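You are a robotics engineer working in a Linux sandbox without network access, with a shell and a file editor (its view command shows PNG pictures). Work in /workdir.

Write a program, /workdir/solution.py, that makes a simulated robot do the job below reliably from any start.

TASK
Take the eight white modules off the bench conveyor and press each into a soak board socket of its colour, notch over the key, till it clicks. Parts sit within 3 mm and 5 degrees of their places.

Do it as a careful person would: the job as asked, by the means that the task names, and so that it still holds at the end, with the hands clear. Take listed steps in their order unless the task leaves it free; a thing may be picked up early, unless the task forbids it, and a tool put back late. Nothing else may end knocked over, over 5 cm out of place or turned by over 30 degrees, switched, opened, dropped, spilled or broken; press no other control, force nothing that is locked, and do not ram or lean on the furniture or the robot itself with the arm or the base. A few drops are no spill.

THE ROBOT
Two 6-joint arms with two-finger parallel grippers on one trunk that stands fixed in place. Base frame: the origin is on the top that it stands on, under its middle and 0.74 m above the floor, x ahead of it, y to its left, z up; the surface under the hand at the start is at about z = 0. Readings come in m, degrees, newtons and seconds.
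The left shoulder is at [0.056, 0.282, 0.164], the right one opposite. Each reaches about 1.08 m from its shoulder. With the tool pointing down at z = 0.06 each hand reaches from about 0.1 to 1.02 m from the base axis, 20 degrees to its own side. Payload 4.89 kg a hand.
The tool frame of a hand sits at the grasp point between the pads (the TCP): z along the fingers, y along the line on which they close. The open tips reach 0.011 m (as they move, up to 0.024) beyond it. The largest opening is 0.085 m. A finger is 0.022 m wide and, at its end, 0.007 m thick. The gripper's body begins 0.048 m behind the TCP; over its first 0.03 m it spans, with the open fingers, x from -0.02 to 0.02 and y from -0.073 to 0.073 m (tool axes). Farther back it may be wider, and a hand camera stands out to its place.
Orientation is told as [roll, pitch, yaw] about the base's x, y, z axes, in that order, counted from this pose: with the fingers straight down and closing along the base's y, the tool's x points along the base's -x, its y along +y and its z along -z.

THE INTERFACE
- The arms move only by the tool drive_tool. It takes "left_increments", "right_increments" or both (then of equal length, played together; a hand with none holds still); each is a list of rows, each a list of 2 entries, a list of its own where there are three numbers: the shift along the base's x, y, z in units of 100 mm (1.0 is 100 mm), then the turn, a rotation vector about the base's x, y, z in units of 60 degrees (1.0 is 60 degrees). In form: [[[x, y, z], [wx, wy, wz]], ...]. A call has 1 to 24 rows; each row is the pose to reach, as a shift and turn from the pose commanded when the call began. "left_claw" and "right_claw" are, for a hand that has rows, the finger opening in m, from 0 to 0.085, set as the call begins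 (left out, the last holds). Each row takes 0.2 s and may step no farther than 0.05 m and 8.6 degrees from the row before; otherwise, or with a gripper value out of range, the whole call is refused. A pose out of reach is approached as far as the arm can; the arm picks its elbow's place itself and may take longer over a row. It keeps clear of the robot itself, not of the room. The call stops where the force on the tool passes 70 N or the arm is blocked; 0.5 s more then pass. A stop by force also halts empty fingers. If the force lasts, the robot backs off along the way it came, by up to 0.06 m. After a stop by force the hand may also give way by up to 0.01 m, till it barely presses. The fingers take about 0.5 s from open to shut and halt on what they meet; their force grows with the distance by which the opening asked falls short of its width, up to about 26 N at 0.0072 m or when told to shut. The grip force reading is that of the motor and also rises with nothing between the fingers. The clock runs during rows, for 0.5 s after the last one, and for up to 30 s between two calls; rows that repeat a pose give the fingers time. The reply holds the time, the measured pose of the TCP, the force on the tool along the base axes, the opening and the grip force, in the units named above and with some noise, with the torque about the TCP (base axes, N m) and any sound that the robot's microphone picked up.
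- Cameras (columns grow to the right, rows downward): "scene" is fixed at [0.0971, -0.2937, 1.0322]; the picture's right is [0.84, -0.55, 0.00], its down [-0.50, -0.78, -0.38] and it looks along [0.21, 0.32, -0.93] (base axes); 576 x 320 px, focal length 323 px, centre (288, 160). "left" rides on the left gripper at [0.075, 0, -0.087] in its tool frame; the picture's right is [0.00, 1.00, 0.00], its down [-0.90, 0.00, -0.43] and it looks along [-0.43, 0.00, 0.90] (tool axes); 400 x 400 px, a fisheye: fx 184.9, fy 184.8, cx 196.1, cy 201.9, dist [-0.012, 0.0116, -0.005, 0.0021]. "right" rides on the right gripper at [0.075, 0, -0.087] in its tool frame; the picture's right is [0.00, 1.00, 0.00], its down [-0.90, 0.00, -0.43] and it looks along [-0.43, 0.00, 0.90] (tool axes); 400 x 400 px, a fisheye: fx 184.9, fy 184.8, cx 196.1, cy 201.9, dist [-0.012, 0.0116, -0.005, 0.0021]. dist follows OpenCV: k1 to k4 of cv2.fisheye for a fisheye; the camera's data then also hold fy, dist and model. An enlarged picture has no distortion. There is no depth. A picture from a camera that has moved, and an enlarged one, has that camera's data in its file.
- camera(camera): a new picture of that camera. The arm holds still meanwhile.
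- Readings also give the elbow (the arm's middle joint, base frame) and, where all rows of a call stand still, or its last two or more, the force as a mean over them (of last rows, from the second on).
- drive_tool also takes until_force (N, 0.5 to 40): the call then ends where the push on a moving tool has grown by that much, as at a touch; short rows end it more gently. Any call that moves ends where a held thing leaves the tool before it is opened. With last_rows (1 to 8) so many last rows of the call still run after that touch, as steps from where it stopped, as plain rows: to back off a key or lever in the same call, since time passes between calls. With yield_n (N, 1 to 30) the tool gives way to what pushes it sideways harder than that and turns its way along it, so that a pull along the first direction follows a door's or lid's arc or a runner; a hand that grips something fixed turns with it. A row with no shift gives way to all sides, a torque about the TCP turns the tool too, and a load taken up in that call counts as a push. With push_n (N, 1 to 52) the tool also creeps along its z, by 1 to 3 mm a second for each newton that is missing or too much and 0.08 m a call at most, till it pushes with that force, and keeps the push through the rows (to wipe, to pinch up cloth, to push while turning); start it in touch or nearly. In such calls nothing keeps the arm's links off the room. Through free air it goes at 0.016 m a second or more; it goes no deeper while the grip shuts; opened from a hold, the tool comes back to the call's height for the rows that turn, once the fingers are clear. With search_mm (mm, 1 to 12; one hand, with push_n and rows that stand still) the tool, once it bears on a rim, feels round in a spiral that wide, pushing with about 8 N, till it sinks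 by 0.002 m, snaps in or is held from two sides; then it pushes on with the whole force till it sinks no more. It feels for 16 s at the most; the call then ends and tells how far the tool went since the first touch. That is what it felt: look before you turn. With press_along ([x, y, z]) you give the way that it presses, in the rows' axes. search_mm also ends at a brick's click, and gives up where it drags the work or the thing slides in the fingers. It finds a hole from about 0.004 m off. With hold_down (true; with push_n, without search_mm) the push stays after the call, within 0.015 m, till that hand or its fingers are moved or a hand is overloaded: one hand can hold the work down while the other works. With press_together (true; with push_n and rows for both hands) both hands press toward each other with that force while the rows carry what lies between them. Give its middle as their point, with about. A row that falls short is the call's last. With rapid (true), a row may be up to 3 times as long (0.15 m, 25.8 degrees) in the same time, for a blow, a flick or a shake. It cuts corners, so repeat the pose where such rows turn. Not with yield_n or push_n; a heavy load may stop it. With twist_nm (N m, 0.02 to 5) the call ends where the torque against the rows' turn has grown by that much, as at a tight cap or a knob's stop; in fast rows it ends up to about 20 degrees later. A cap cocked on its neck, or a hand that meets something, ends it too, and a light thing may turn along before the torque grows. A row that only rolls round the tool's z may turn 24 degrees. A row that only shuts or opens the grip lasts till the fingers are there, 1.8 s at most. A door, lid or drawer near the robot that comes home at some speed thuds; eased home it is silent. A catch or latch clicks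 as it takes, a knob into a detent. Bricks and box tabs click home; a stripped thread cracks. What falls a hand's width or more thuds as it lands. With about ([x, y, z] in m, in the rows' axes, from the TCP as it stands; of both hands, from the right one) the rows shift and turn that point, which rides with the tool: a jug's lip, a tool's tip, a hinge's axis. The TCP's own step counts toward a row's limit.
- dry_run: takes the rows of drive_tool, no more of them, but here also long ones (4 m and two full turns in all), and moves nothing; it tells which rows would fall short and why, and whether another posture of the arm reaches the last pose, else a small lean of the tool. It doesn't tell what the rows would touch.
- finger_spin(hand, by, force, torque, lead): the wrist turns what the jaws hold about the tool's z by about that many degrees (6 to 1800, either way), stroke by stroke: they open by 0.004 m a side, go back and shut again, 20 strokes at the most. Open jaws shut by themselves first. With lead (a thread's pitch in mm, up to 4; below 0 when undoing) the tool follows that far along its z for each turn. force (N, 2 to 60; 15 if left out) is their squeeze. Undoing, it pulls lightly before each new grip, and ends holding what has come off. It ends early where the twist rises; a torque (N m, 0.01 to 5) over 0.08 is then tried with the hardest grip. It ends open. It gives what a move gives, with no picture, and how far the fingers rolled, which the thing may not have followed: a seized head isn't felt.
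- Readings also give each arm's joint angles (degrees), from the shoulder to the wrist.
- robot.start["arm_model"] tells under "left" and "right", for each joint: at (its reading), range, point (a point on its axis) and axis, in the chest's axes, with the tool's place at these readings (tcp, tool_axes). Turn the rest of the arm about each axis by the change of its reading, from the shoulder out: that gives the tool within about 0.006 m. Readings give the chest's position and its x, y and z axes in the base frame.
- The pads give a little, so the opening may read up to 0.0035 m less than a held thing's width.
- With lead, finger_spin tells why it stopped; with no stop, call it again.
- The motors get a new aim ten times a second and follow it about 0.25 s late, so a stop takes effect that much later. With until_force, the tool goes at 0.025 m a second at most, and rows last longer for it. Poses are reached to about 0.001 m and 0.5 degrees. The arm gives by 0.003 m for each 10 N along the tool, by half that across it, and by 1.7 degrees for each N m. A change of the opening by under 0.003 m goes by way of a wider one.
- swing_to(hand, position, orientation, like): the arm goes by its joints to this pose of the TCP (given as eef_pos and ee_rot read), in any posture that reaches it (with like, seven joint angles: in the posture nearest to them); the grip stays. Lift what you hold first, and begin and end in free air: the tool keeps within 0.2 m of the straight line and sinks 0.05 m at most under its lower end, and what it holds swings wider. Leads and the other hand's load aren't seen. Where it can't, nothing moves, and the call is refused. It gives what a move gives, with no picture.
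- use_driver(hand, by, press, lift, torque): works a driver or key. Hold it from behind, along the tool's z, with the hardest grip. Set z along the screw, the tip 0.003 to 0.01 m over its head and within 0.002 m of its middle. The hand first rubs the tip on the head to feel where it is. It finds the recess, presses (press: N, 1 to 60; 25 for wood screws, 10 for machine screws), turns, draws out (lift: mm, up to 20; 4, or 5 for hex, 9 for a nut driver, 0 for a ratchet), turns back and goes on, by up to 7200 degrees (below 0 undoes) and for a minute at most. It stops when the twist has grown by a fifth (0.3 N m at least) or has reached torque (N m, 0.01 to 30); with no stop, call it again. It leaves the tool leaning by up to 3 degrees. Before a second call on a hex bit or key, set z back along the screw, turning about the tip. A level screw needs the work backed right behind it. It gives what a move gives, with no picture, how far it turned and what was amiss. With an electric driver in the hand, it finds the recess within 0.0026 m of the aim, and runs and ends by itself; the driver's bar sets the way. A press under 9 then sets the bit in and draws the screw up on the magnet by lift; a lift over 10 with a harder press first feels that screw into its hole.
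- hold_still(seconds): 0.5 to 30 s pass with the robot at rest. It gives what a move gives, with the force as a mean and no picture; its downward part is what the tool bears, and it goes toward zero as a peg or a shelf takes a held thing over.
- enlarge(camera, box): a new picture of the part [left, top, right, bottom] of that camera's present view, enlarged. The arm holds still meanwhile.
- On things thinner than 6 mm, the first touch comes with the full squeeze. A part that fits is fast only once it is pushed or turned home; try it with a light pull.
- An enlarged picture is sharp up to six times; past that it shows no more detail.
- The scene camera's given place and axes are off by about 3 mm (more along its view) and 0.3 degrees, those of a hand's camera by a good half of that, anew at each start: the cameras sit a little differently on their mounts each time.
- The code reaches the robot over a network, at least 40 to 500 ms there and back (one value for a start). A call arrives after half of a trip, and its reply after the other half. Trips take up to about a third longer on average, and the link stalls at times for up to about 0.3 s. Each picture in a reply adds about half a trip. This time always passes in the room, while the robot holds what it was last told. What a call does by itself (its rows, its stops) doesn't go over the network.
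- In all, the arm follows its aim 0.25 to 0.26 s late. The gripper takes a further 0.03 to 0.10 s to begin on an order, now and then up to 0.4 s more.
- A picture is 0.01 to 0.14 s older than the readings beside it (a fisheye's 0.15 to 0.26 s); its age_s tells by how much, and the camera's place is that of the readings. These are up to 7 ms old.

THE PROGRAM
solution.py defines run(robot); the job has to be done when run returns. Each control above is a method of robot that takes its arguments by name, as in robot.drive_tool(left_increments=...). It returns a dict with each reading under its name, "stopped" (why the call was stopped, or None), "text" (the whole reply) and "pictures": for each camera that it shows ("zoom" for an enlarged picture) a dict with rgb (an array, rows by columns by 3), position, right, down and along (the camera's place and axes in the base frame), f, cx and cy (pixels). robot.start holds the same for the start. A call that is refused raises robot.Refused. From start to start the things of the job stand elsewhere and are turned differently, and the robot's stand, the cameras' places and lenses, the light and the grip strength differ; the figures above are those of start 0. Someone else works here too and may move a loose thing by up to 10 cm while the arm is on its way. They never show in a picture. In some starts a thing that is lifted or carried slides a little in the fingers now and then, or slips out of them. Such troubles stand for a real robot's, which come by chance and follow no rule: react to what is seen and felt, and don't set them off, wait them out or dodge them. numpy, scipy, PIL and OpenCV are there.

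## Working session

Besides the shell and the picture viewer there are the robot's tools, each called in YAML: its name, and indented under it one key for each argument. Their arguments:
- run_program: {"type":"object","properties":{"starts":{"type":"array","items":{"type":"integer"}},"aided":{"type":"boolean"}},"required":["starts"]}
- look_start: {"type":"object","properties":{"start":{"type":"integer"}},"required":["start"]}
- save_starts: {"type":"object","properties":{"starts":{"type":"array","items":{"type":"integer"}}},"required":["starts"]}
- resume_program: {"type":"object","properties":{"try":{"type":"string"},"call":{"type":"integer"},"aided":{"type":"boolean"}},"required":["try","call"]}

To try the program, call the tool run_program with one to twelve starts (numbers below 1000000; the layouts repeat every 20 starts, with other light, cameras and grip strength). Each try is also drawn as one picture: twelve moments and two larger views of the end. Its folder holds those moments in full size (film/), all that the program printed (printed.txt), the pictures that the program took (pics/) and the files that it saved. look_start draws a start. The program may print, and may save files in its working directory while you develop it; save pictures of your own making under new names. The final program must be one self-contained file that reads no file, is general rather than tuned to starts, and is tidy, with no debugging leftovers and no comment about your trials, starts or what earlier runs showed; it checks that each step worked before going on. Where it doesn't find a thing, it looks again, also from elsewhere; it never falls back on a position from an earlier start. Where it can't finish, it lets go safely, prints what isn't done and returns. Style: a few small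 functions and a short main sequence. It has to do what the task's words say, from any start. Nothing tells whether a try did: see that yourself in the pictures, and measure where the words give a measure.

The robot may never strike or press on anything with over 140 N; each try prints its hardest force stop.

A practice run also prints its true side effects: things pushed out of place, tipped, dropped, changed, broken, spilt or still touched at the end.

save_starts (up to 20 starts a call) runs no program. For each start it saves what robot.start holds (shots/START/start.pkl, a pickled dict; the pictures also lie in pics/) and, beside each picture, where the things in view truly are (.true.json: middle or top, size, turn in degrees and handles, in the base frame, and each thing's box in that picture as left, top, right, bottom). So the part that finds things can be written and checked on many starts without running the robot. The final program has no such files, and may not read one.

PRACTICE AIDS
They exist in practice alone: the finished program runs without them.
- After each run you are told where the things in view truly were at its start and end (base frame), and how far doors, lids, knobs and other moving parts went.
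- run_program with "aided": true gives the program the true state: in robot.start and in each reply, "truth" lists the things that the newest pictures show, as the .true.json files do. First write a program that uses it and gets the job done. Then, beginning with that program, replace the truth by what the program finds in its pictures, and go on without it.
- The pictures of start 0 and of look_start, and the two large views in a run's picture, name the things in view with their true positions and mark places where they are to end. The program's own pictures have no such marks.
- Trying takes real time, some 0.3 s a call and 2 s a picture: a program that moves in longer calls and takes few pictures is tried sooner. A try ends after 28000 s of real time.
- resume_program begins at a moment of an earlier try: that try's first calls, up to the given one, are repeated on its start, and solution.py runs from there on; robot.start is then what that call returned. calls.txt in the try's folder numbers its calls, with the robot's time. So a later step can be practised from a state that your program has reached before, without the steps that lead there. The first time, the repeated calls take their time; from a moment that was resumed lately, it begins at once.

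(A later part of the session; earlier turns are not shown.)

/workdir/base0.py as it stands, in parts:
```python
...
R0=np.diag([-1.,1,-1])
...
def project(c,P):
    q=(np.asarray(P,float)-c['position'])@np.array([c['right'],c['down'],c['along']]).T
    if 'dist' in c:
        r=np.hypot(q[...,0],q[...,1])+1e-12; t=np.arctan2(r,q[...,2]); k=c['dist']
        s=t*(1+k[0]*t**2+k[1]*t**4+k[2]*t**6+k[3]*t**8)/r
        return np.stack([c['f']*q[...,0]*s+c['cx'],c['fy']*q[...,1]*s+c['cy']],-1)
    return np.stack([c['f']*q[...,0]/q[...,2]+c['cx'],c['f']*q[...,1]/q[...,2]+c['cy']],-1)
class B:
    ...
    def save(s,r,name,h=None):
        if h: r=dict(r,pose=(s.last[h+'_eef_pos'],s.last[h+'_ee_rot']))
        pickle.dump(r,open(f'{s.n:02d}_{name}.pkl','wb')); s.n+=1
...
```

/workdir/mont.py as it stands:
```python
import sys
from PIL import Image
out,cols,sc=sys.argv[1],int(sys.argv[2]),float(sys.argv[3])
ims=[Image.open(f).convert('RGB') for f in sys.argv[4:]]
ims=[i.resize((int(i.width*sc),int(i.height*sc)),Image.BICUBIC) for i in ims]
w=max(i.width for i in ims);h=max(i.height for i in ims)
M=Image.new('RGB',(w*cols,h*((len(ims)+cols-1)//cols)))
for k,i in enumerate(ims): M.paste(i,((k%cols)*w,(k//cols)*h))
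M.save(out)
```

```bash
cd /workdir/runs/003_start0; sed -e 's/ T=.* q=/ q=/' printed.txt | cut -c1-330; cd /workdir; python3 mont.py v/a.png 6 0.8 runs/003_start0/pics/*zoom.png
```

```text
go [0.6075 0.2705 0.36  ] (0, 0, 0) {} err mm [-0.8  0.  -0.1]
t=1.3 left p=[0.6067, 0.2705, 0.3599] rot=[0.0, -0.1, 0.0] F=[0.1, 0.7, -0.8] q=[1.6, 7.9, 0.0, 79.6, 87.6, 90.0, 1.6] stop=None
go [ 0.5205 -0.2092  0.36  ] (0, 0, 0) {} err mm [0.1 0.1 0.4]
t=2.6 right p=[0.5206, -0.2091, 0.3604] rot=[0.0, 0.0, 0.0] F=[0.1, 1.2, -0.9] q=[9.3, -0.4, 0.0, 88.5, 88.1, 90.0, 9.3] stop=None
go [ 0.35 -0.2   0.36] (0, 0, 0) {} err mm [ 0.3 -0.5 -0.5]
t=4.4 right p=[0.3503, -0.2005, 0.3595] rot=[0.0, -0.2, 0.0] F=[0.3, 0.7, 0.1] q=[15.5, -21.0, 0.0, 105.1, 84.3, 90.1, 15.5] stop=None
go [ 0.327 -0.198  0.09 ] [0, 0, 0] {} err mm [-1.9 -1.1  2.8]
t=6.6 right p=[0.3251, -0.1991, 0.0928] rot=[0.0, 0.1, 0.0] F=[-0.7, 1.2, -0.1] q=[17.0, -11.9, 0.0, 140.6, 128.6, 90.0, 17.0] stop=None
t=8.4 right p=[0.3248, -0.1989, 0.0929] rot=[0.0, 0.0, 0.0] F=[0.7, -0.5, -0.6] q=[17.0, -12.0, 0.0, 140.7, 128.7, 90.0, 17.0] stop=None
go [ 0.252 -0.198  0.09 ] [0, 0, 0] {} err mm [0.4 0.  0.3]
t=10.3 right p=[0.2524, -0.198, 0.0903] rot=[0.0, -0.1, 0.0] F=[0.1, 0.1, -0.3] q=[22.0, -22.0, 0.0, 147.2, 125.3, 90.0, 22.1] stop=None
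t=12.2 right p=[0.2524, -0.1979, 0.0903] rot=[0.0, 0.0, 0.0] F=[0.2, -0.5, 0.1] q=[22.0, -21.9, 0.0, 147.1, 125.2, 90.0, 22.0] stop=None
go [ 0.252 -0.123  0.09 ] [0, 0, 90] {} err mm [0.3 0.8 0.5]
t=15.9 right p=[0.2523, -0.1222, 0.0905] rot=[0.1, 0.1, 89.9] F=[-0.1, 1.0, -0.6] q=[35.0, -9.9, 0.0, 139.5, 129.4, 90.1, -54.9] stop=None
t=17.7 right p=[0.2523, -0.1222, 0.0905] rot=[0.1, 0.1, 89.7] F=[-0.2, 0.9, -0.2] q=[35.0, -9.9, 0.0, 139.5, 129.5, 90.0, -54.8] stop=None
go [ 0.252 -0.198  0.09 ] [0, 0, 90] {} err mm [ 0.5 -1.5 -0.5]
t=19.4 right p=[0.2525, -0.1995, 0.0895] rot=[0.1, -0.3, 89.7] F=[-0.8, -1.1, 0.1] q=[21.4, -22.3, 0.0, 147.4, 125.2, 89.7, -68.4] stop=None
t=21.3 right p=[0.2523, -0.1994, 0.0894] rot=[0.1, 0.1, 89.7] F=[0.6, -0.1, 0.3] q=[21.7, -22.0, 0.0, 147.3, 125.1, 90.0, -68.0] stop=None
go [ 0.3  -0.2   0.12] [0, 0, 0] {} err mm [1.1 1.1 0.1]
t=25.0 right p=[0.3011, -0.1989, 0.1201] rot=[0.2, 0.1, -0.1] F=[-0.1, 0.5, 0.0] q=[18.1, -18.7, 0.0, 140.1, 121.3, 89.8, 18.3] stop=None
go [ 0.252 -0.273  0.09 ] [0, 0, -90] {} err mm [-0.8 -0.1 -0.7]
t=28.2 right p=[0.2512, -0.2731, 0.0893] rot=[0.1, 0.1, -90.1] F=[-0.3, 0.3, -0.3] q=[3.6, -36.1, 0.0, 152.8, 116.8, 89.9, 93.7] stop=None
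t=30.0 right p=[0.2514, -0.2731, 0.0894] rot=[0.0, 0.0, -89.9] F=[0.2, 0.4, 0.0] q=[3.7, -36.0, 0.0, 152.8, 116.9, 90.0, 93.6] stop=None
go [ 0.252 -0.198  0.09 ] [0, 0, -90] {} err mm [ 2.7  2.2 -0.5]
t=31.9 right p=[0.2547, -0.1958, 0.0895] rot=[0.0, -0.1, -89.9] F=[-0.2, -0.6, -0.2] q=[22.3, -21.1, 0.0, 146.8, 125.8, 90.1, 112.2] stop=None
t=33.7 right p=[0.2551, -0.1957, 0.0894] rot=[0.1, 0.0, -89.9] F=[-0.2, 0.1, 0.0] q=[22.2, -21.1, 0.0, 146.9, 125.9, 90.0, 112.1] stop=None
go [ 0.3  -0.2   0.12] [0, 0, 0] {} err mm [-0.5  0.3  0.7]
t=37.4 right p=[0.2995, -0.1997, 0.1207] rot=[0.1, 0.0, 0.1] F=[0.2, 0.0, -0.8] q=[18.2, -19.1, 0.0, 140.3, 121.2, 89.9, 18.1] stop=None
go [ 0.301 -0.2    0.12 ] (0, 0, 0) {} err mm [-0.1  0.9  1.1]
t=38.6 right p=[0.3009, -0.1991, 0.1211] rot=[0.1, 0.0, -0.1] F=[-0.7, 0.1, 0.3] q=[18.3, -18.9, 0.0, 140.1, 121.2, 89.9, 18.4] stop=None
go [ 0.302 -0.2    0.12 ] (0, 0, 0) {} err mm [-0.6  0.3  0.9]
t=39.9 right p=[0.3014, -0.1997, 0.1209] rot=[0.1, 0.0, -0.1] F=[-0.9, -0.1, 0.3] q=[18.1, -18.8, 0.0, 140.1, 121.3, 89.9, 18.2] stop=None
go [ 0.301 -0.2    0.12 ] (0, 0, 0) {} err mm [-0.2  1.   1. ]
t=41.1 right p=[0.3008, -0.199, 0.121] rot=[0.1, 0.0, -0.1] F=[-0.8, -0.5, -0.8] q=[18.3, -18.9, 0.0, 140.1, 121.3, 89.9, 18.4] stop=None
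go [ 0.3  -0.2   0.12] (0, 0, 0) {} err mm [-0.4  1.6  0.9]
t=42.3 right p=[0.2996, -0.1984, 0.1209] rot=[0.1, 0.0, -0.1] F=[1.8, 0.3, -0.1] q=[18.4, -18.9, 0.0, 140.1, 121.2, 89.9, 18.5] stop=None
go [ 0.3    -0.1995  0.12  ] (0, 0, 0) {} err mm [-0.7  0.2  0.7]
t=43.6 right p=[0.2993, -0.1993, 0.1207] rot=[0.1, 0.0, -0.1] F=[-0.1, -0.4, 0.2] q=[18.3, -19.1, 0.0, 140.3, 121.2, 89.9, 18.4] stop=None
go [ 0.3   -0.199  0.12 ] (0, 0, 0) {} err mm [-0.1 -0.2  0.9]
t=44.8 right p=[0.2999, -0.1992, 0.1209] rot=[0.1, 0.0, -0.1] F=[0.2, -0.1, -0.3] q=[18.3, -19.0, 0.0, 140.2, 121.2, 89.9, 18.4] stop=None
go [ 0.3    -0.1995  0.12  ] (0, 0, 0) {} err mm [-0.4 -0.2  0.9]
t=46.0 right p=[0.2996, -0.1997, 0.1209] rot=[0.1, 0.0, -0.1] F=[-0.4, 0.3, -0.9] q=[18.2, -19.1, 0.0, 140.3, 121.2, 89.9, 18.3] stop=None
go [ 0.3  -0.2   0.12] (0, 0, 0) {} err mm [-0.4  0.3  0.9]
t=47.3 right p=[0.2996, -0.1997, 0.1209] rot=[0.1, 0.0, -0.1] F=[0.1, 0.6, 1.3] q=[18.2, -19.1, 0.0, 140.3, 121.2, 89.9, 18.3] stop=None
go [ 0.3   -0.2    0.119] (0, 0, 0) {} err mm [-0.3  0.4  0.3]
t=48.5 right p=[0.2997, -0.1996, 0.1193] rot=[0.1, 0.0, -0.1] F=[-0.7, 0.5, 0.0] q=[18.2, -18.9, 0.0, 140.4, 121.5, 89.9, 18.3] stop=None
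go [ 0.3  -0.2   0.12] (0, 0, 0) {} err mm [-0.4  0.4  0.3]
t=49.7 right p=[0.2996, -0.1996, 0.1203] rot=[0.1, 0.0, -0.1] F=[0.4, 0.0, -1.0] q=[18.2, -19.0, 0.0, 140.3, 121.3, 89.9, 18.3] stop=None
go [ 0.3  -0.2   0.16] [0, 0, 0] {} err mm [-1.5  1.9 -1.9]
t=50.9 right p=[0.2985, -0.1981, 0.1581] rot=[0.1, -0.1, -0.1] F=[0.5, 0.6, -0.6] q=[18.6, -22.6, 0.0, 136.1, 113.6, 89.9, 18.7] stop=None
go [0.3  0.2  0.14] [0, 0, 0] {} err mm [ 2.   1.5 -0.7]
t=54.1 right p=[0.302, 0.2015, 0.1393] rot=[0.0, 0.0, 0.0] F=[-0.5, 0.0, 0.3] q=[57.1, 27.4, 0.0, 86.7, 114.0, 90.0, 57.2] stop=None
go [0.358 0.201 0.12 ] [0, 0, 0] {} err mm [ 2.3 -0.5  0.4]
t=55.7 right p=[0.3603, 0.2005, 0.1204] rot=[0.1, 0.0, -0.1] F=[-0.3, -0.2, -0.4] q=[52.9, 31.2, 0.0, 83.6, 114.9, 89.9, 53.0] stop=None
go [0.283 0.201 0.12 ] [0, 0, 0] {} err mm [ 0.8  2.7 -0.2]
t=57.8 right p=[0.2838, 0.2037, 0.1198] rot=[0.1, 0.0, -0.1] F=[0.1, -0.4, -1.0] q=[58.6, 28.0, 0.0, 89.0, 117.0, 90.0, 58.6] stop=None
go [0.3  0.2  0.14] [0, 0, 0] {} err mm [-0.4  2.1  0.6]
t=59.5 right p=[0.2996, 0.2021, 0.1406] rot=[0.1, 0.0, -0.1] F=[-0.1, 0.8, -0.2] q=[57.3, 27.2, 0.0, 86.8, 114.1, 89.9, 57.4] stop=None
go [0.283 0.276 0.12 ] [0, 0, 90] {} err mm [1.  0.6 1.1]
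t=63.1 right p=[0.284, 0.2766, 0.1211] rot=[-0.1, 0.3, 90.0] F=[0.5, 0.0, 0.2] q=[61.7, 36.8, 0.0, 74.3, 110.9, 90.2, -28.3] stop=None
go [0.283 0.201 0.12 ] [0, 0, 90] {} err mm [-1.5  2.2  2.3]
t=65.3 right p=[0.2815, 0.2032, 0.1223] rot=[-0.1, 0.0, 89.9] F=[0.3, -0.8, -0.1] q=[58.8, 27.7, 0.0, 89.0, 116.7, 90.1, -31.2] stop=None
go [0.3  0.2  0.14] [0, 0, 0] {} err mm [ 0.5  1.  -0.4]
t=69.0 right p=[0.3005, 0.201, 0.1396] rot=[-0.1, -0.1, 0.1] F=[0.9, 0.4, 0.3] q=[57.3, 27.3, 0.0, 86.8, 114.0, 90.1, 57.1] stop=None
go [0.283 0.126 0.12 ] [0, 0, -90] {} err mm [-0.8  1.   0.7]
t=72.6 right p=[0.2822, 0.127, 0.1207] rot=[-0.2, 0.1, -90.0] F=[0.0, 0.2, -0.4] q=[54.7, 19.1, 0.0, 102.0, 121.1, 89.8, 144.6] stop=None
go [0.283 0.201 0.12 ] [0, 0, -90] {} err mm [ 0.9 -1.3  1.8]
t=74.7 right p=[0.2839, 0.1997, 0.1218] rot=[0.0, 0.0, -89.9] F=[0.0, -0.3, 0.2] q=[58.4, 27.4, 0.0, 89.5, 116.9, 90.0, 148.4] stop=None
go [0.3  0.1  0.14] [0, 0, 0] {} err mm [-1.3  0.1  1.6]
t=78.4 right p=[0.2987, 0.1001, 0.1416] rot=[0.1, -0.2, 0.2] F=[0.6, -0.5, -0.5] q=[51.9, 15.4, 0.0, 103.7, 119.4, 90.1, 51.6] stop=None
right [0.213, 0.44, 0.07] right hand would fall short: row 1 (row 1: the arm would meet the other arm; short by 0.081 m and 0.0 degrees; no clear posture reaches the last pose from here; it does with the tool turned by [21.0, 21.0, 0.0] degrees about the base axes) ['stopped', 'text', 'right hand would fall short', 'truth', 'pic
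right [0.237, 0.474, 0.07] every row is in reach ['stopped', 'text', 'every row is in reach', 'truth', 'pictures']
right [0.329, 0.485, 0.07] right hand would fall short: row 1 (row 1: joint 3 at its end (1 is at the shoulder); short by 0.033 m and 0.0 degrees; no clear posture reaches the last pose from here; it does with the tool turned by [30.0, 0.0, 0.0] degrees about the base axes) ['stopped', 'text', 'right hand would fall short', 'tru
right [0.355, 0.387, 0.07] every row is in reach ['stopped', 'text', 'every row is in reach', 'truth', 'pictures']
right [0.355, 0.387, 0.15] every row is in reach ['stopped', 'text', 'every row is in reach', 'truth', 'pictures']
right [0.213, 0.44, 0.15] right hand would fall short: row 1 (row 1: the arm would meet the other arm; short by 0.043 m and 0.0 degrees; another posture of the arm reaches the last pose) ['stopped', 'text', 'right hand would fall short', 'truth', 'pictures']
right [0.25, -0.42, 0.05] right hand would fall short: row 1 (row 1: the arm would meet the robot's body; short by 0.111 m and 0.0 degrees; no clear posture reaches the last pose from here; it does with the tool turned by [-11.0, 11.0, 0.0] degrees about the base axes) ['stopped', 'text', 'right hand would fall short', 'truth', 
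right [0.25, -0.42, 0.12] right hand would fall short: row 1 (row 1: the arm would meet the robot's body; short by 0.065 m and 0.0 degrees; no clear posture reaches the last pose from here; it does with the tool turned by [-15.0, 0.0, 0.0] degrees about the base axes) ['stopped', 'text', 'right hand would fall short', 'truth', '
left [0.213, 0.44, 0.07] left hand would fall short: row 1 (row 1: the arm would meet the robot's body; short by 0.053 m and 0.0 degrees; no clear posture reaches the last pose from here; it does with the tool turned by [0.0, 30.0, 0.0] degrees about the base axes) ['stopped', 'text', 'left hand would fall short', 'truth', 'pict
left [0.237, 0.474, 0.07] left hand would fall short: row 1 (row 1: the arm would meet the robot's body; short by 0.025 m and 0.0 degrees; no clear posture reaches the last pose from here; it does with the tool turned by [-11.0, 11.0, 0.0] degrees about the base axes) ['stopped', 'text', 'left hand would fall short', 'truth', 'p
left [0.22, 0.35, 0.07] left hand would fall short: row 1 (row 1: the arm would meet the robot's body; short by 0.055 m and 0.0 degrees; no clear posture reaches the last pose from here; it does with the tool turned by [0.0, 30.0, 0.0] degrees about the base axes) ['stopped', 'text', 'left hand would fall short', 'truth', 'pictu
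left [0.22, 0.25, 0.07] every row is in reach ['stopped', 'text', 'every row is in reach', 'truth', 'pictures']
```

View /workdir/v/a.png

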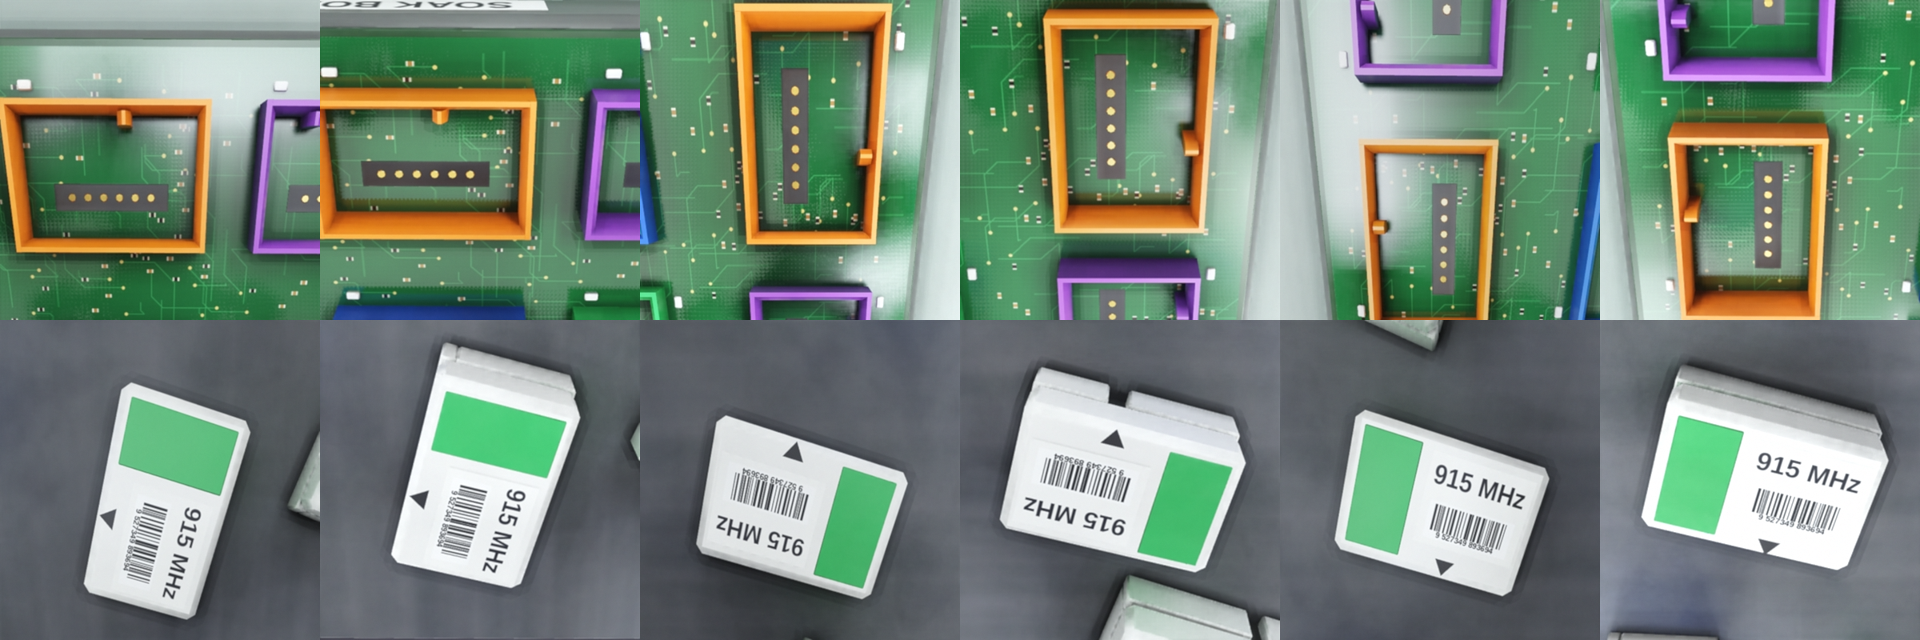

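```bash
cd /workdir; cat > geo1.py <<'EOF'
from base0 import *
import glob
from scipy.optimize import least_squares
D=[pickle.load(open(f,'rb')) for f in sorted(glob.glob('runs/003_start0/*.pkl'))]
C=[d['pictures']['zoom'] for d in D]
for d,c in zip(D,C):
    p=np.array(d['pose'][0]);R=Rot.from_euler('xyz',d['pose'][1],degrees=True).as_matrix()@R0
    print(R.T@(c['position']-p),R.T@c['right'],R.T@c['along'],c['f'])
def back(c,uv,z):
    uv=np.asarray(uv,float); d=np.c_[(uv[:,0]-c['cx'])/c['f'],(uv[:,1]-c['cy'])/c['f'],np.ones(len(uv))]@np.array([c['right'],c['down'],c['along']])
    return c['position']+d*((z-c['position'][2])/d[:,2])[:,None]
obs=[]
for i,c in enumerate(C[:6]):
    im=c['rgb'].astype(np.float32); hsv=cv2.cvtColor(c['rgb'],cv2.COLOR_RGB2HSV)
    m=((im[...,0]-im[...,2]>45)&(im[...,1]>130)).astype(np.uint8)
    n,l,st,ce=cv2.connectedComponentsWithStats(m)
    k=[j for j in range(1,n) if 45<st[j,4]<200]
    P=back(c,ce[k],.025); s=(abs(P[:,0]-.256)<.008)&(abs(P[:,1]+.198)<.025)
    uv=ce[k][s]; P=P[s]; o=np.argsort(P[:,1]); print(i,len(o),P[o][:,:2].mean(0))
    if len(o)==6: obs+= [(i,j,uv[o[j]]) for j in range(6)]
def quad(m,g):
    cs=max(cv2.findContours(m,cv2.RETR_EXTERNAL,cv2.CHAIN_APPROX_NONE)[0],key=len)
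    a=cv2.approxPolyDP(cs,6,True)[:,0].astype(float); L=[]
    from scipy.ndimage import map_coordinates as mc
    for j in range(4):
        p,q=a[j],a[(j+1)%4]; t=(q-p)/np.linalg.norm(q-p); n=np.array([-t[1],t[0]]); S=p+np.linspace(.15,.85,30)[:,None]*(q-p); o=np.linspace(-5,5,41)
        X=S[:,None]+o[None,:,None]*n; v=mc(g,[X[...,1],X[...,0]],order=1); d=np.diff(v,axis=1)**2; e=(d*(o[1:]+o[:-1])/2).sum(1)/d.sum(1)
        E=S+e[:,None]*n; vx,vy,x0,y0=cv2.fitLine(E.astype(np.float32),cv2.DIST_HUBER,0,.01,.01)[:,0]; L.append(np.array([-vy,vx,vy*x0-vx*y0],float))
    X=np.array([np.cross(L[j-1],L[j]) for j in range(4)]); return X[:,:2]/X[:,2:]
for i,c in enumerate(C[6:],6):
    im=c['rgb'].astype(np.float32); m=(im[...,1]-im[...,0]>50).astype(np.uint8)
    uv=quad(m,im[...,0]); P=back(c,uv,.074); d=P[:,:2]-P[:,:2].mean(0); o=np.argsort(np.arctan2(d[:,1],d[:,0])); print(i,P[:,:2].mean(0))
    obs+=[(i,6+j,uv[o[j]]) for j in range(4)]
def adj(c,x):
    A=np.array([c['right'],c['down'],c['along']]); return dict(c,position=c['position']+x[:3]@A,**dict(zip(('right','down','along'),Rot.from_rotvec(x[3:6]).as_matrix().T@A)))
def res(x):
    P=x[6:].reshape(-1,3); return np.r_[np.concatenate([project(adj(C[i],x),P[j])-uv for i,j,uv in obs]),x[:3]/.002*.5,x[3:6]/.003*.5]
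x0=np.r_[np.zeros(6),np.tile([.256,-.198,.025],6),np.tile([.27,.2,.074],4)]
r=least_squares(res,x0); print('cam',r.x[:3]*1000,np.degrees(r.x[3:6]),'rms',np.sqrt(np.mean(r.fun**2))); P=r.x[6:].reshape(-1,3);print(P*1000)
print([np.linalg.norm(P[6+j]-P[6+(j+1)%4])*1000 for j in range(4)])
for i in range(12): print(i,np.mean([project(adj(C[i],r.x),P[j])-uv for ii,j,uv in obs if ii==i] or [0],0))
pickle.dump((r.x,[adj(c,r.x) for c in C]),open('v/cal.pkl','wb'))
EOF
python3 geo1.py
```

```text
[ 0.0755 -0.0002 -0.0878] [ 0.0013  1.     -0.0008] [-0.4294  0.0013  0.9031] 563.1
[ 0.0756  0.     -0.0878] [ 0.0011  1.     -0.0009] [-0.4299  0.0012  0.9029] 764.2
[ 0.075   0.0006 -0.0878] [ 0.0021  1.     -0.0011] [-0.4314  0.0019  0.9023] 537.8
[ 0.0752  0.0007 -0.0879] [ 0.0019  1.     -0.0004] [-0.431   0.0012  0.9025] 771.1
[ 0.075  -0.0007 -0.0879] [ 0.0013  1.     -0.0002] [-0.4292  0.0007  0.9031] 529.1
[ 0.0748 -0.0005 -0.0879] [0.0018 1.     0.0018] [-0.4291 -0.0009  0.9032] 771.1
[ 0.0754  0.     -0.0879] [0.002 1.    0.   ] [-0.4297  0.0009  0.903 ] 565.2
[ 0.0756  0.     -0.0877] [ 0.0019  1.     -0.0004] [-0.4298  0.0012  0.9029] 816.5
[ 0.0753  0.0006 -0.088 ] [ 0.0005  1.     -0.0016] [-0.4313  0.0018  0.9022] 572.2
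[ 0.0752  0.0003 -0.088 ] [ 0.0023  1.     -0.0012] [-0.4307  0.002   0.9025] 838.3
[ 0.075  -0.0006 -0.088 ] [0.0025 1.     0.001 ] [-0.4297  0.0003  0.9031] 578.9
[ 0.0751 -0.0008 -0.0881] [ 0.0006  1.     -0.0001] [-0.429   0.0004  0.9033] 838.3
0 5 [ 0.2545 -0.211 ]
1 5 [ 0.2542 -0.2111]
2 5 [ 0.2536 -0.2093]
3 5 [ 0.2539 -0.2097]
4 2 [ 0.2529 -0.2189]
5 5 [ 0.2526 -0.2115]
6 [0.2693 0.2051]
7 [0.268  0.2049]
8 [0.2683 0.2065]
9 [0.2686 0.2057]
10 [0.2675 0.2045]
11 [0.2675 0.2055]
cam [ 0.7442 -0.2756 -1.8948] [ 0.0163 -0.0596 -0.169 ] rms 0.4040173828799274
[[-1812.7108  -562.4604 -2660.1018]
 [  536.0875   127.9545 -3305.0577]
 [ 4154.379   -639.7946   803.758 ]
 [-3363.2957   685.1186 -1389.2181]
 [-1300.305  -2318.6766  -855.4792]
 [ 6869.2753  2878.186    810.2814]
 [  256.9137   194.0058    73.7217]
 [  271.3553   190.0687    73.6599]
 [  278.6931   217.0723    73.6467]
 [  264.2491   220.9899    73.6724]]
[np.float64(14.968766711070268), np.float64(27.98283347624351), np.float64(14.965881740791907), np.float64(27.96339181225549)]
0 0.0
1 0.0
2 0.0
3 0.0
4 0.0
5 0.0
6 [ 0.0077 -0.7658]
7 [0.096  0.3336]
8 [-0.544   0.5897]
9 [ 0.1584 -0.4301]
10 [0.4788 0.2202]
11 [-0.216   0.0786]
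```

```bash
cd /workdir; cat > geo2.py <<'EOF'
from base0 import *
x,C=pickle.load(open('v/cal.pkl','rb'))
def ortho(c,ctr,yaw,W,H,s=.0001,grid=True):
    u,v=np.meshgrid(np.arange(-W,W)*s,np.arange(H,-H,-1)*s); co,si=np.cos(np.radians(yaw)),np.sin(np.radians(yaw))
    P=np.stack([ctr[0]+u*co-v*si,ctr[1]+u*si+v*co,0*u+ctr[2]],-1); uv=project(c,P).astype(np.float32)
    im=cv2.remap(c['rgb'],uv[...,0],uv[...,1],cv2.INTER_CUBIC)
    if grid:
        for a in range(-W//50*50,W,50):
            for b in range(-H//50*50,H,50): cv2.circle(im,(W+a,H+b),1,(255,0,0) if a and b else (0,0,255),-1)
    return im
if __name__=='__main__':
    from PIL import Image
    yaw=np.degrees(np.arctan2(190.0687-194.0058,271.3553-256.9137)); print(yaw)
    pc=np.array([267.803,205.53,73.68])/1000; ctr=pc+.0160*np.array([np.cos(np.radians(yaw)),np.sin(np.radians(yaw)),0]);print(ctr)
    ims=[ortho(c,ctr,yaw,320,250) for c in C[6:]]
    Image.fromarray(np.vstack([np.hstack(ims[0::2]),np.hstack(ims[1::2])])).save('v/a.png')
    ims=[ortho(c,[.246,-.208,.035],-90,380,280) for c in C[:6]]
    Image.fromarray(np.vstack([np.hstack(ims[0::2]),np.hstack(ims[1::2])])).save('v/b.png')
EOF
python3 geo2.py
```

```text
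-15.249512294890723
[0.2832 0.2013 0.0737]
```

View /workdir/v/a.png

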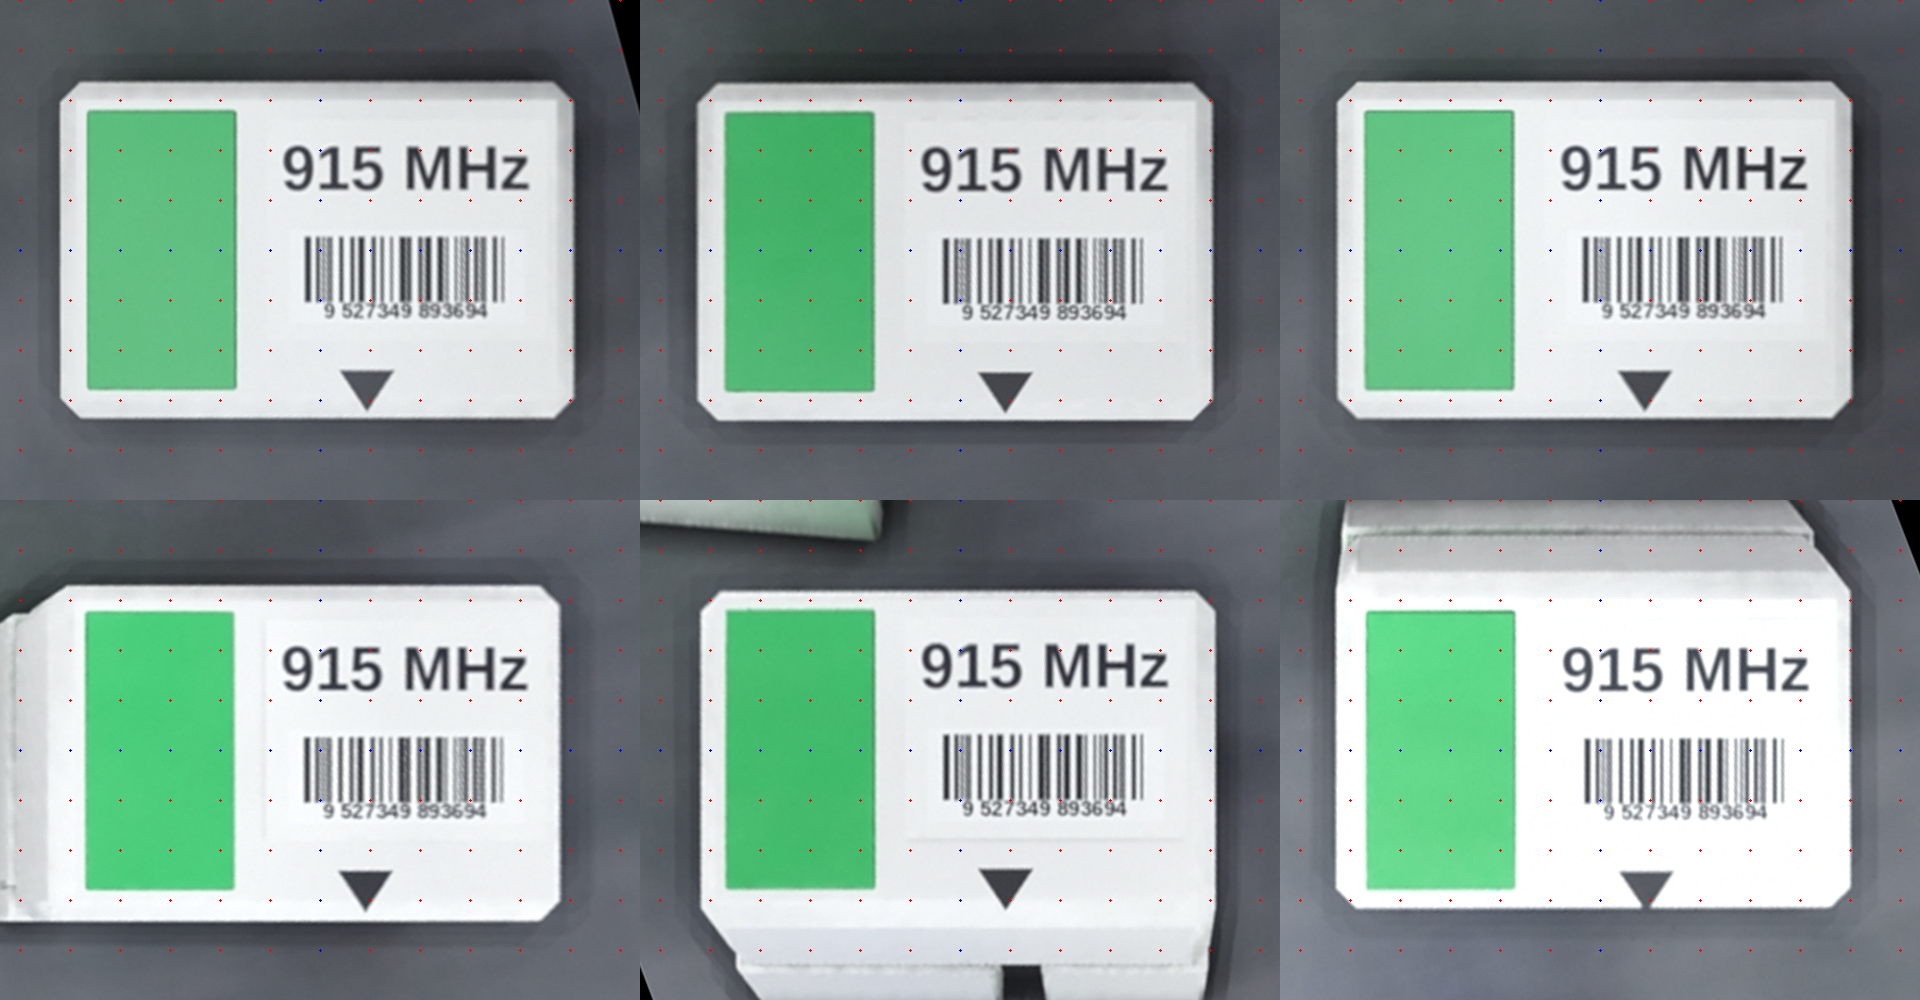

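View /workdir/v/b.png

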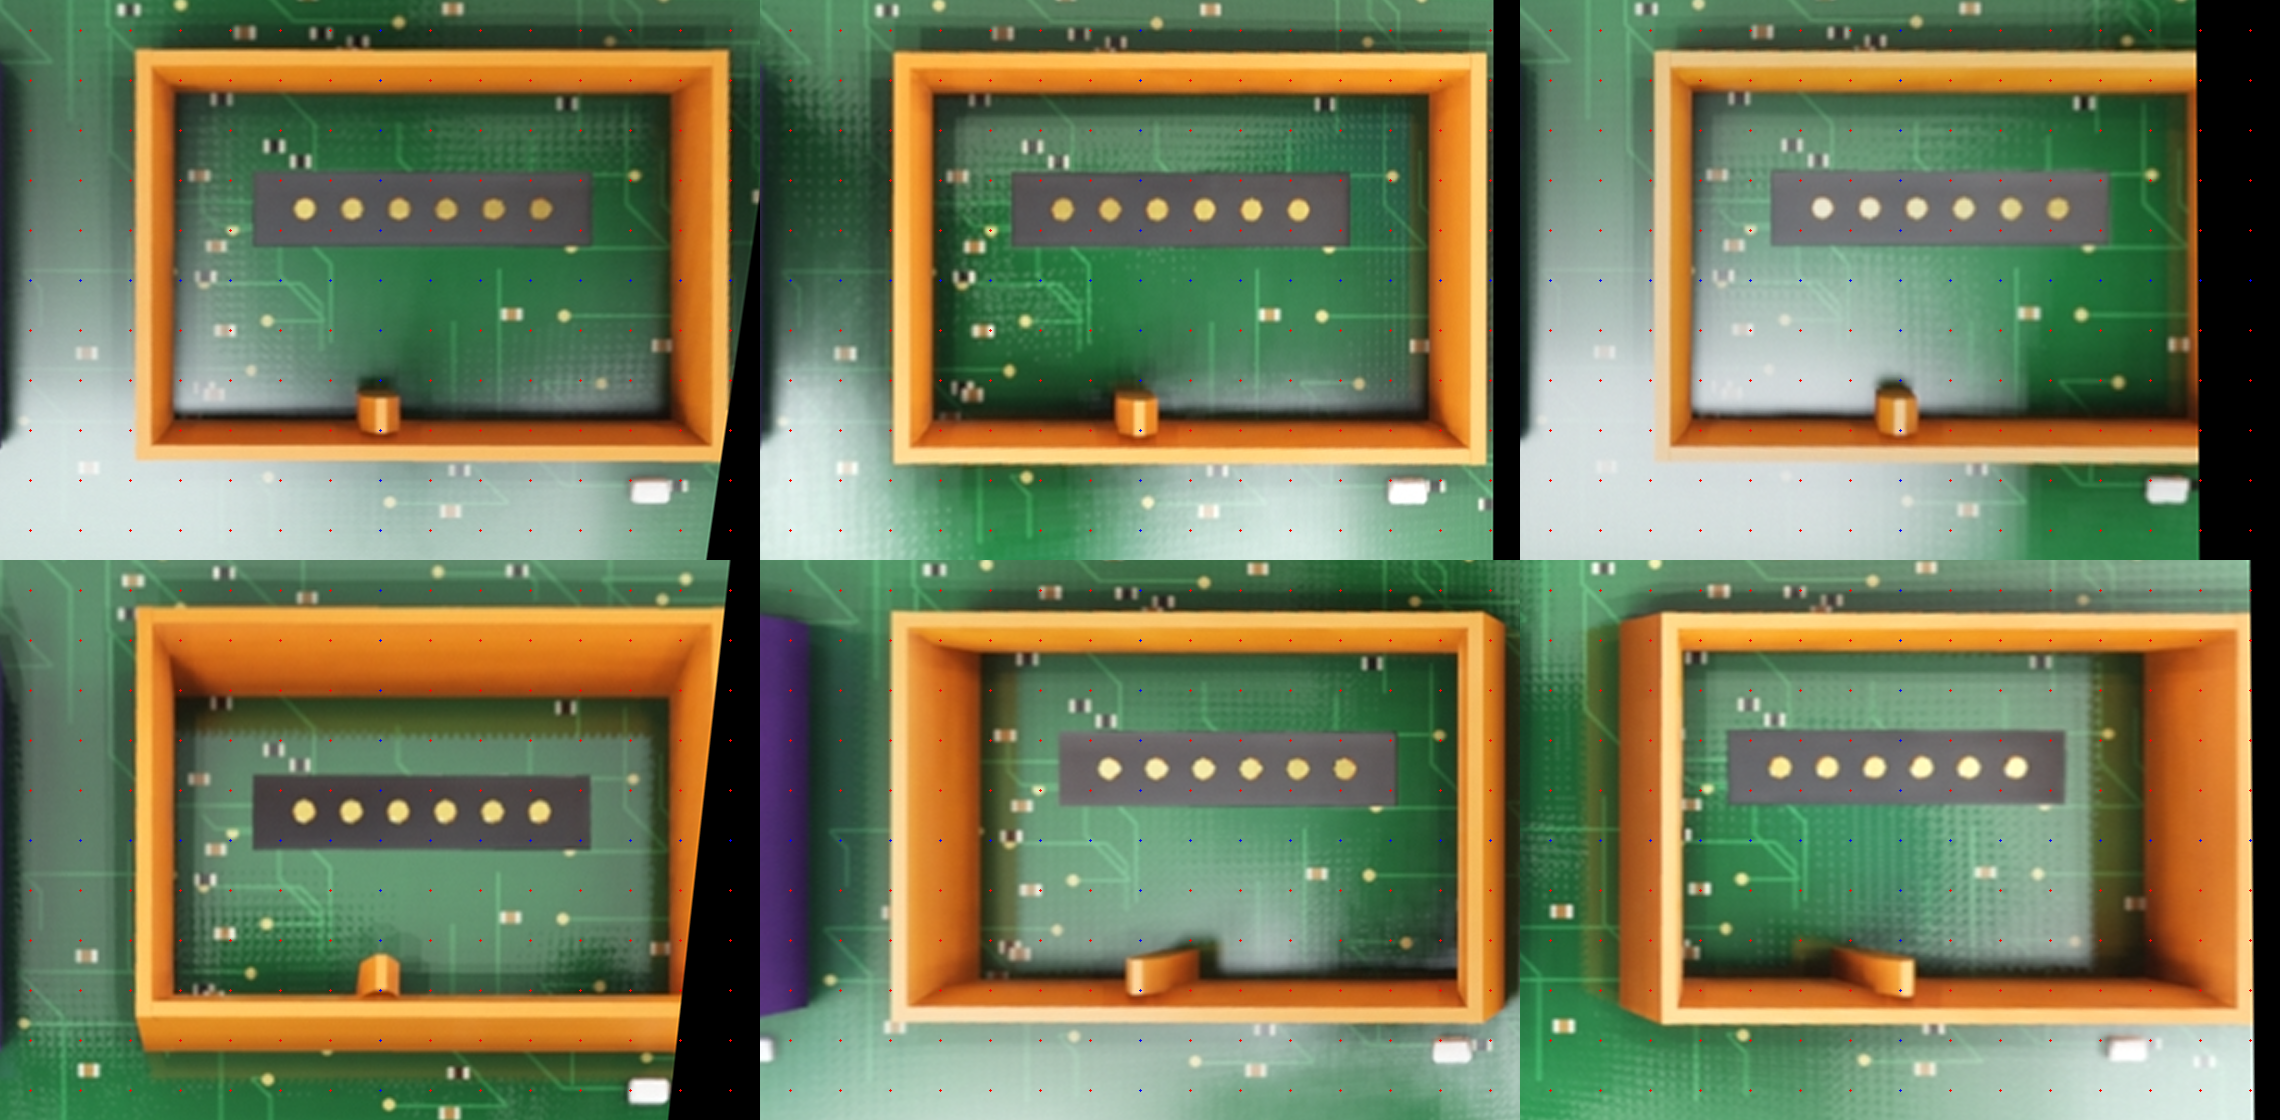

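```bash
cd /workdir; cat > geo3.py <<'EOF'
from geo2 import *
from PIL import Image
def adj(c,x):
    A=np.array([c['right'],c['down'],c['along']]); return dict(c,position=c['position']+x[:3]@A,**dict(zip(('right','down','along'),Rot.from_rotvec(x[3:6]).as_matrix().T@A)))
L=lambda n,k:pickle.load(open(f'runs/002_start0/{n}.pkl','rb'))['pictures'][k]
a=ortho(adj(L('03_right','right'),x),[.29,-.1,.0345],-90,800,280,.0004)
b=ortho(adj(L('09_rightz','zoom'),x),[.29,-.2,.0345],-90,800,400,.0002)
c=ortho(L('01_left','left'),[.29,.22,.05],-90,800,300,.0004)
Image.fromarray(np.vstack([a,b,c])).save('v/a.png')
EOF
python3 geo3.py
```

```text
(no output)
```

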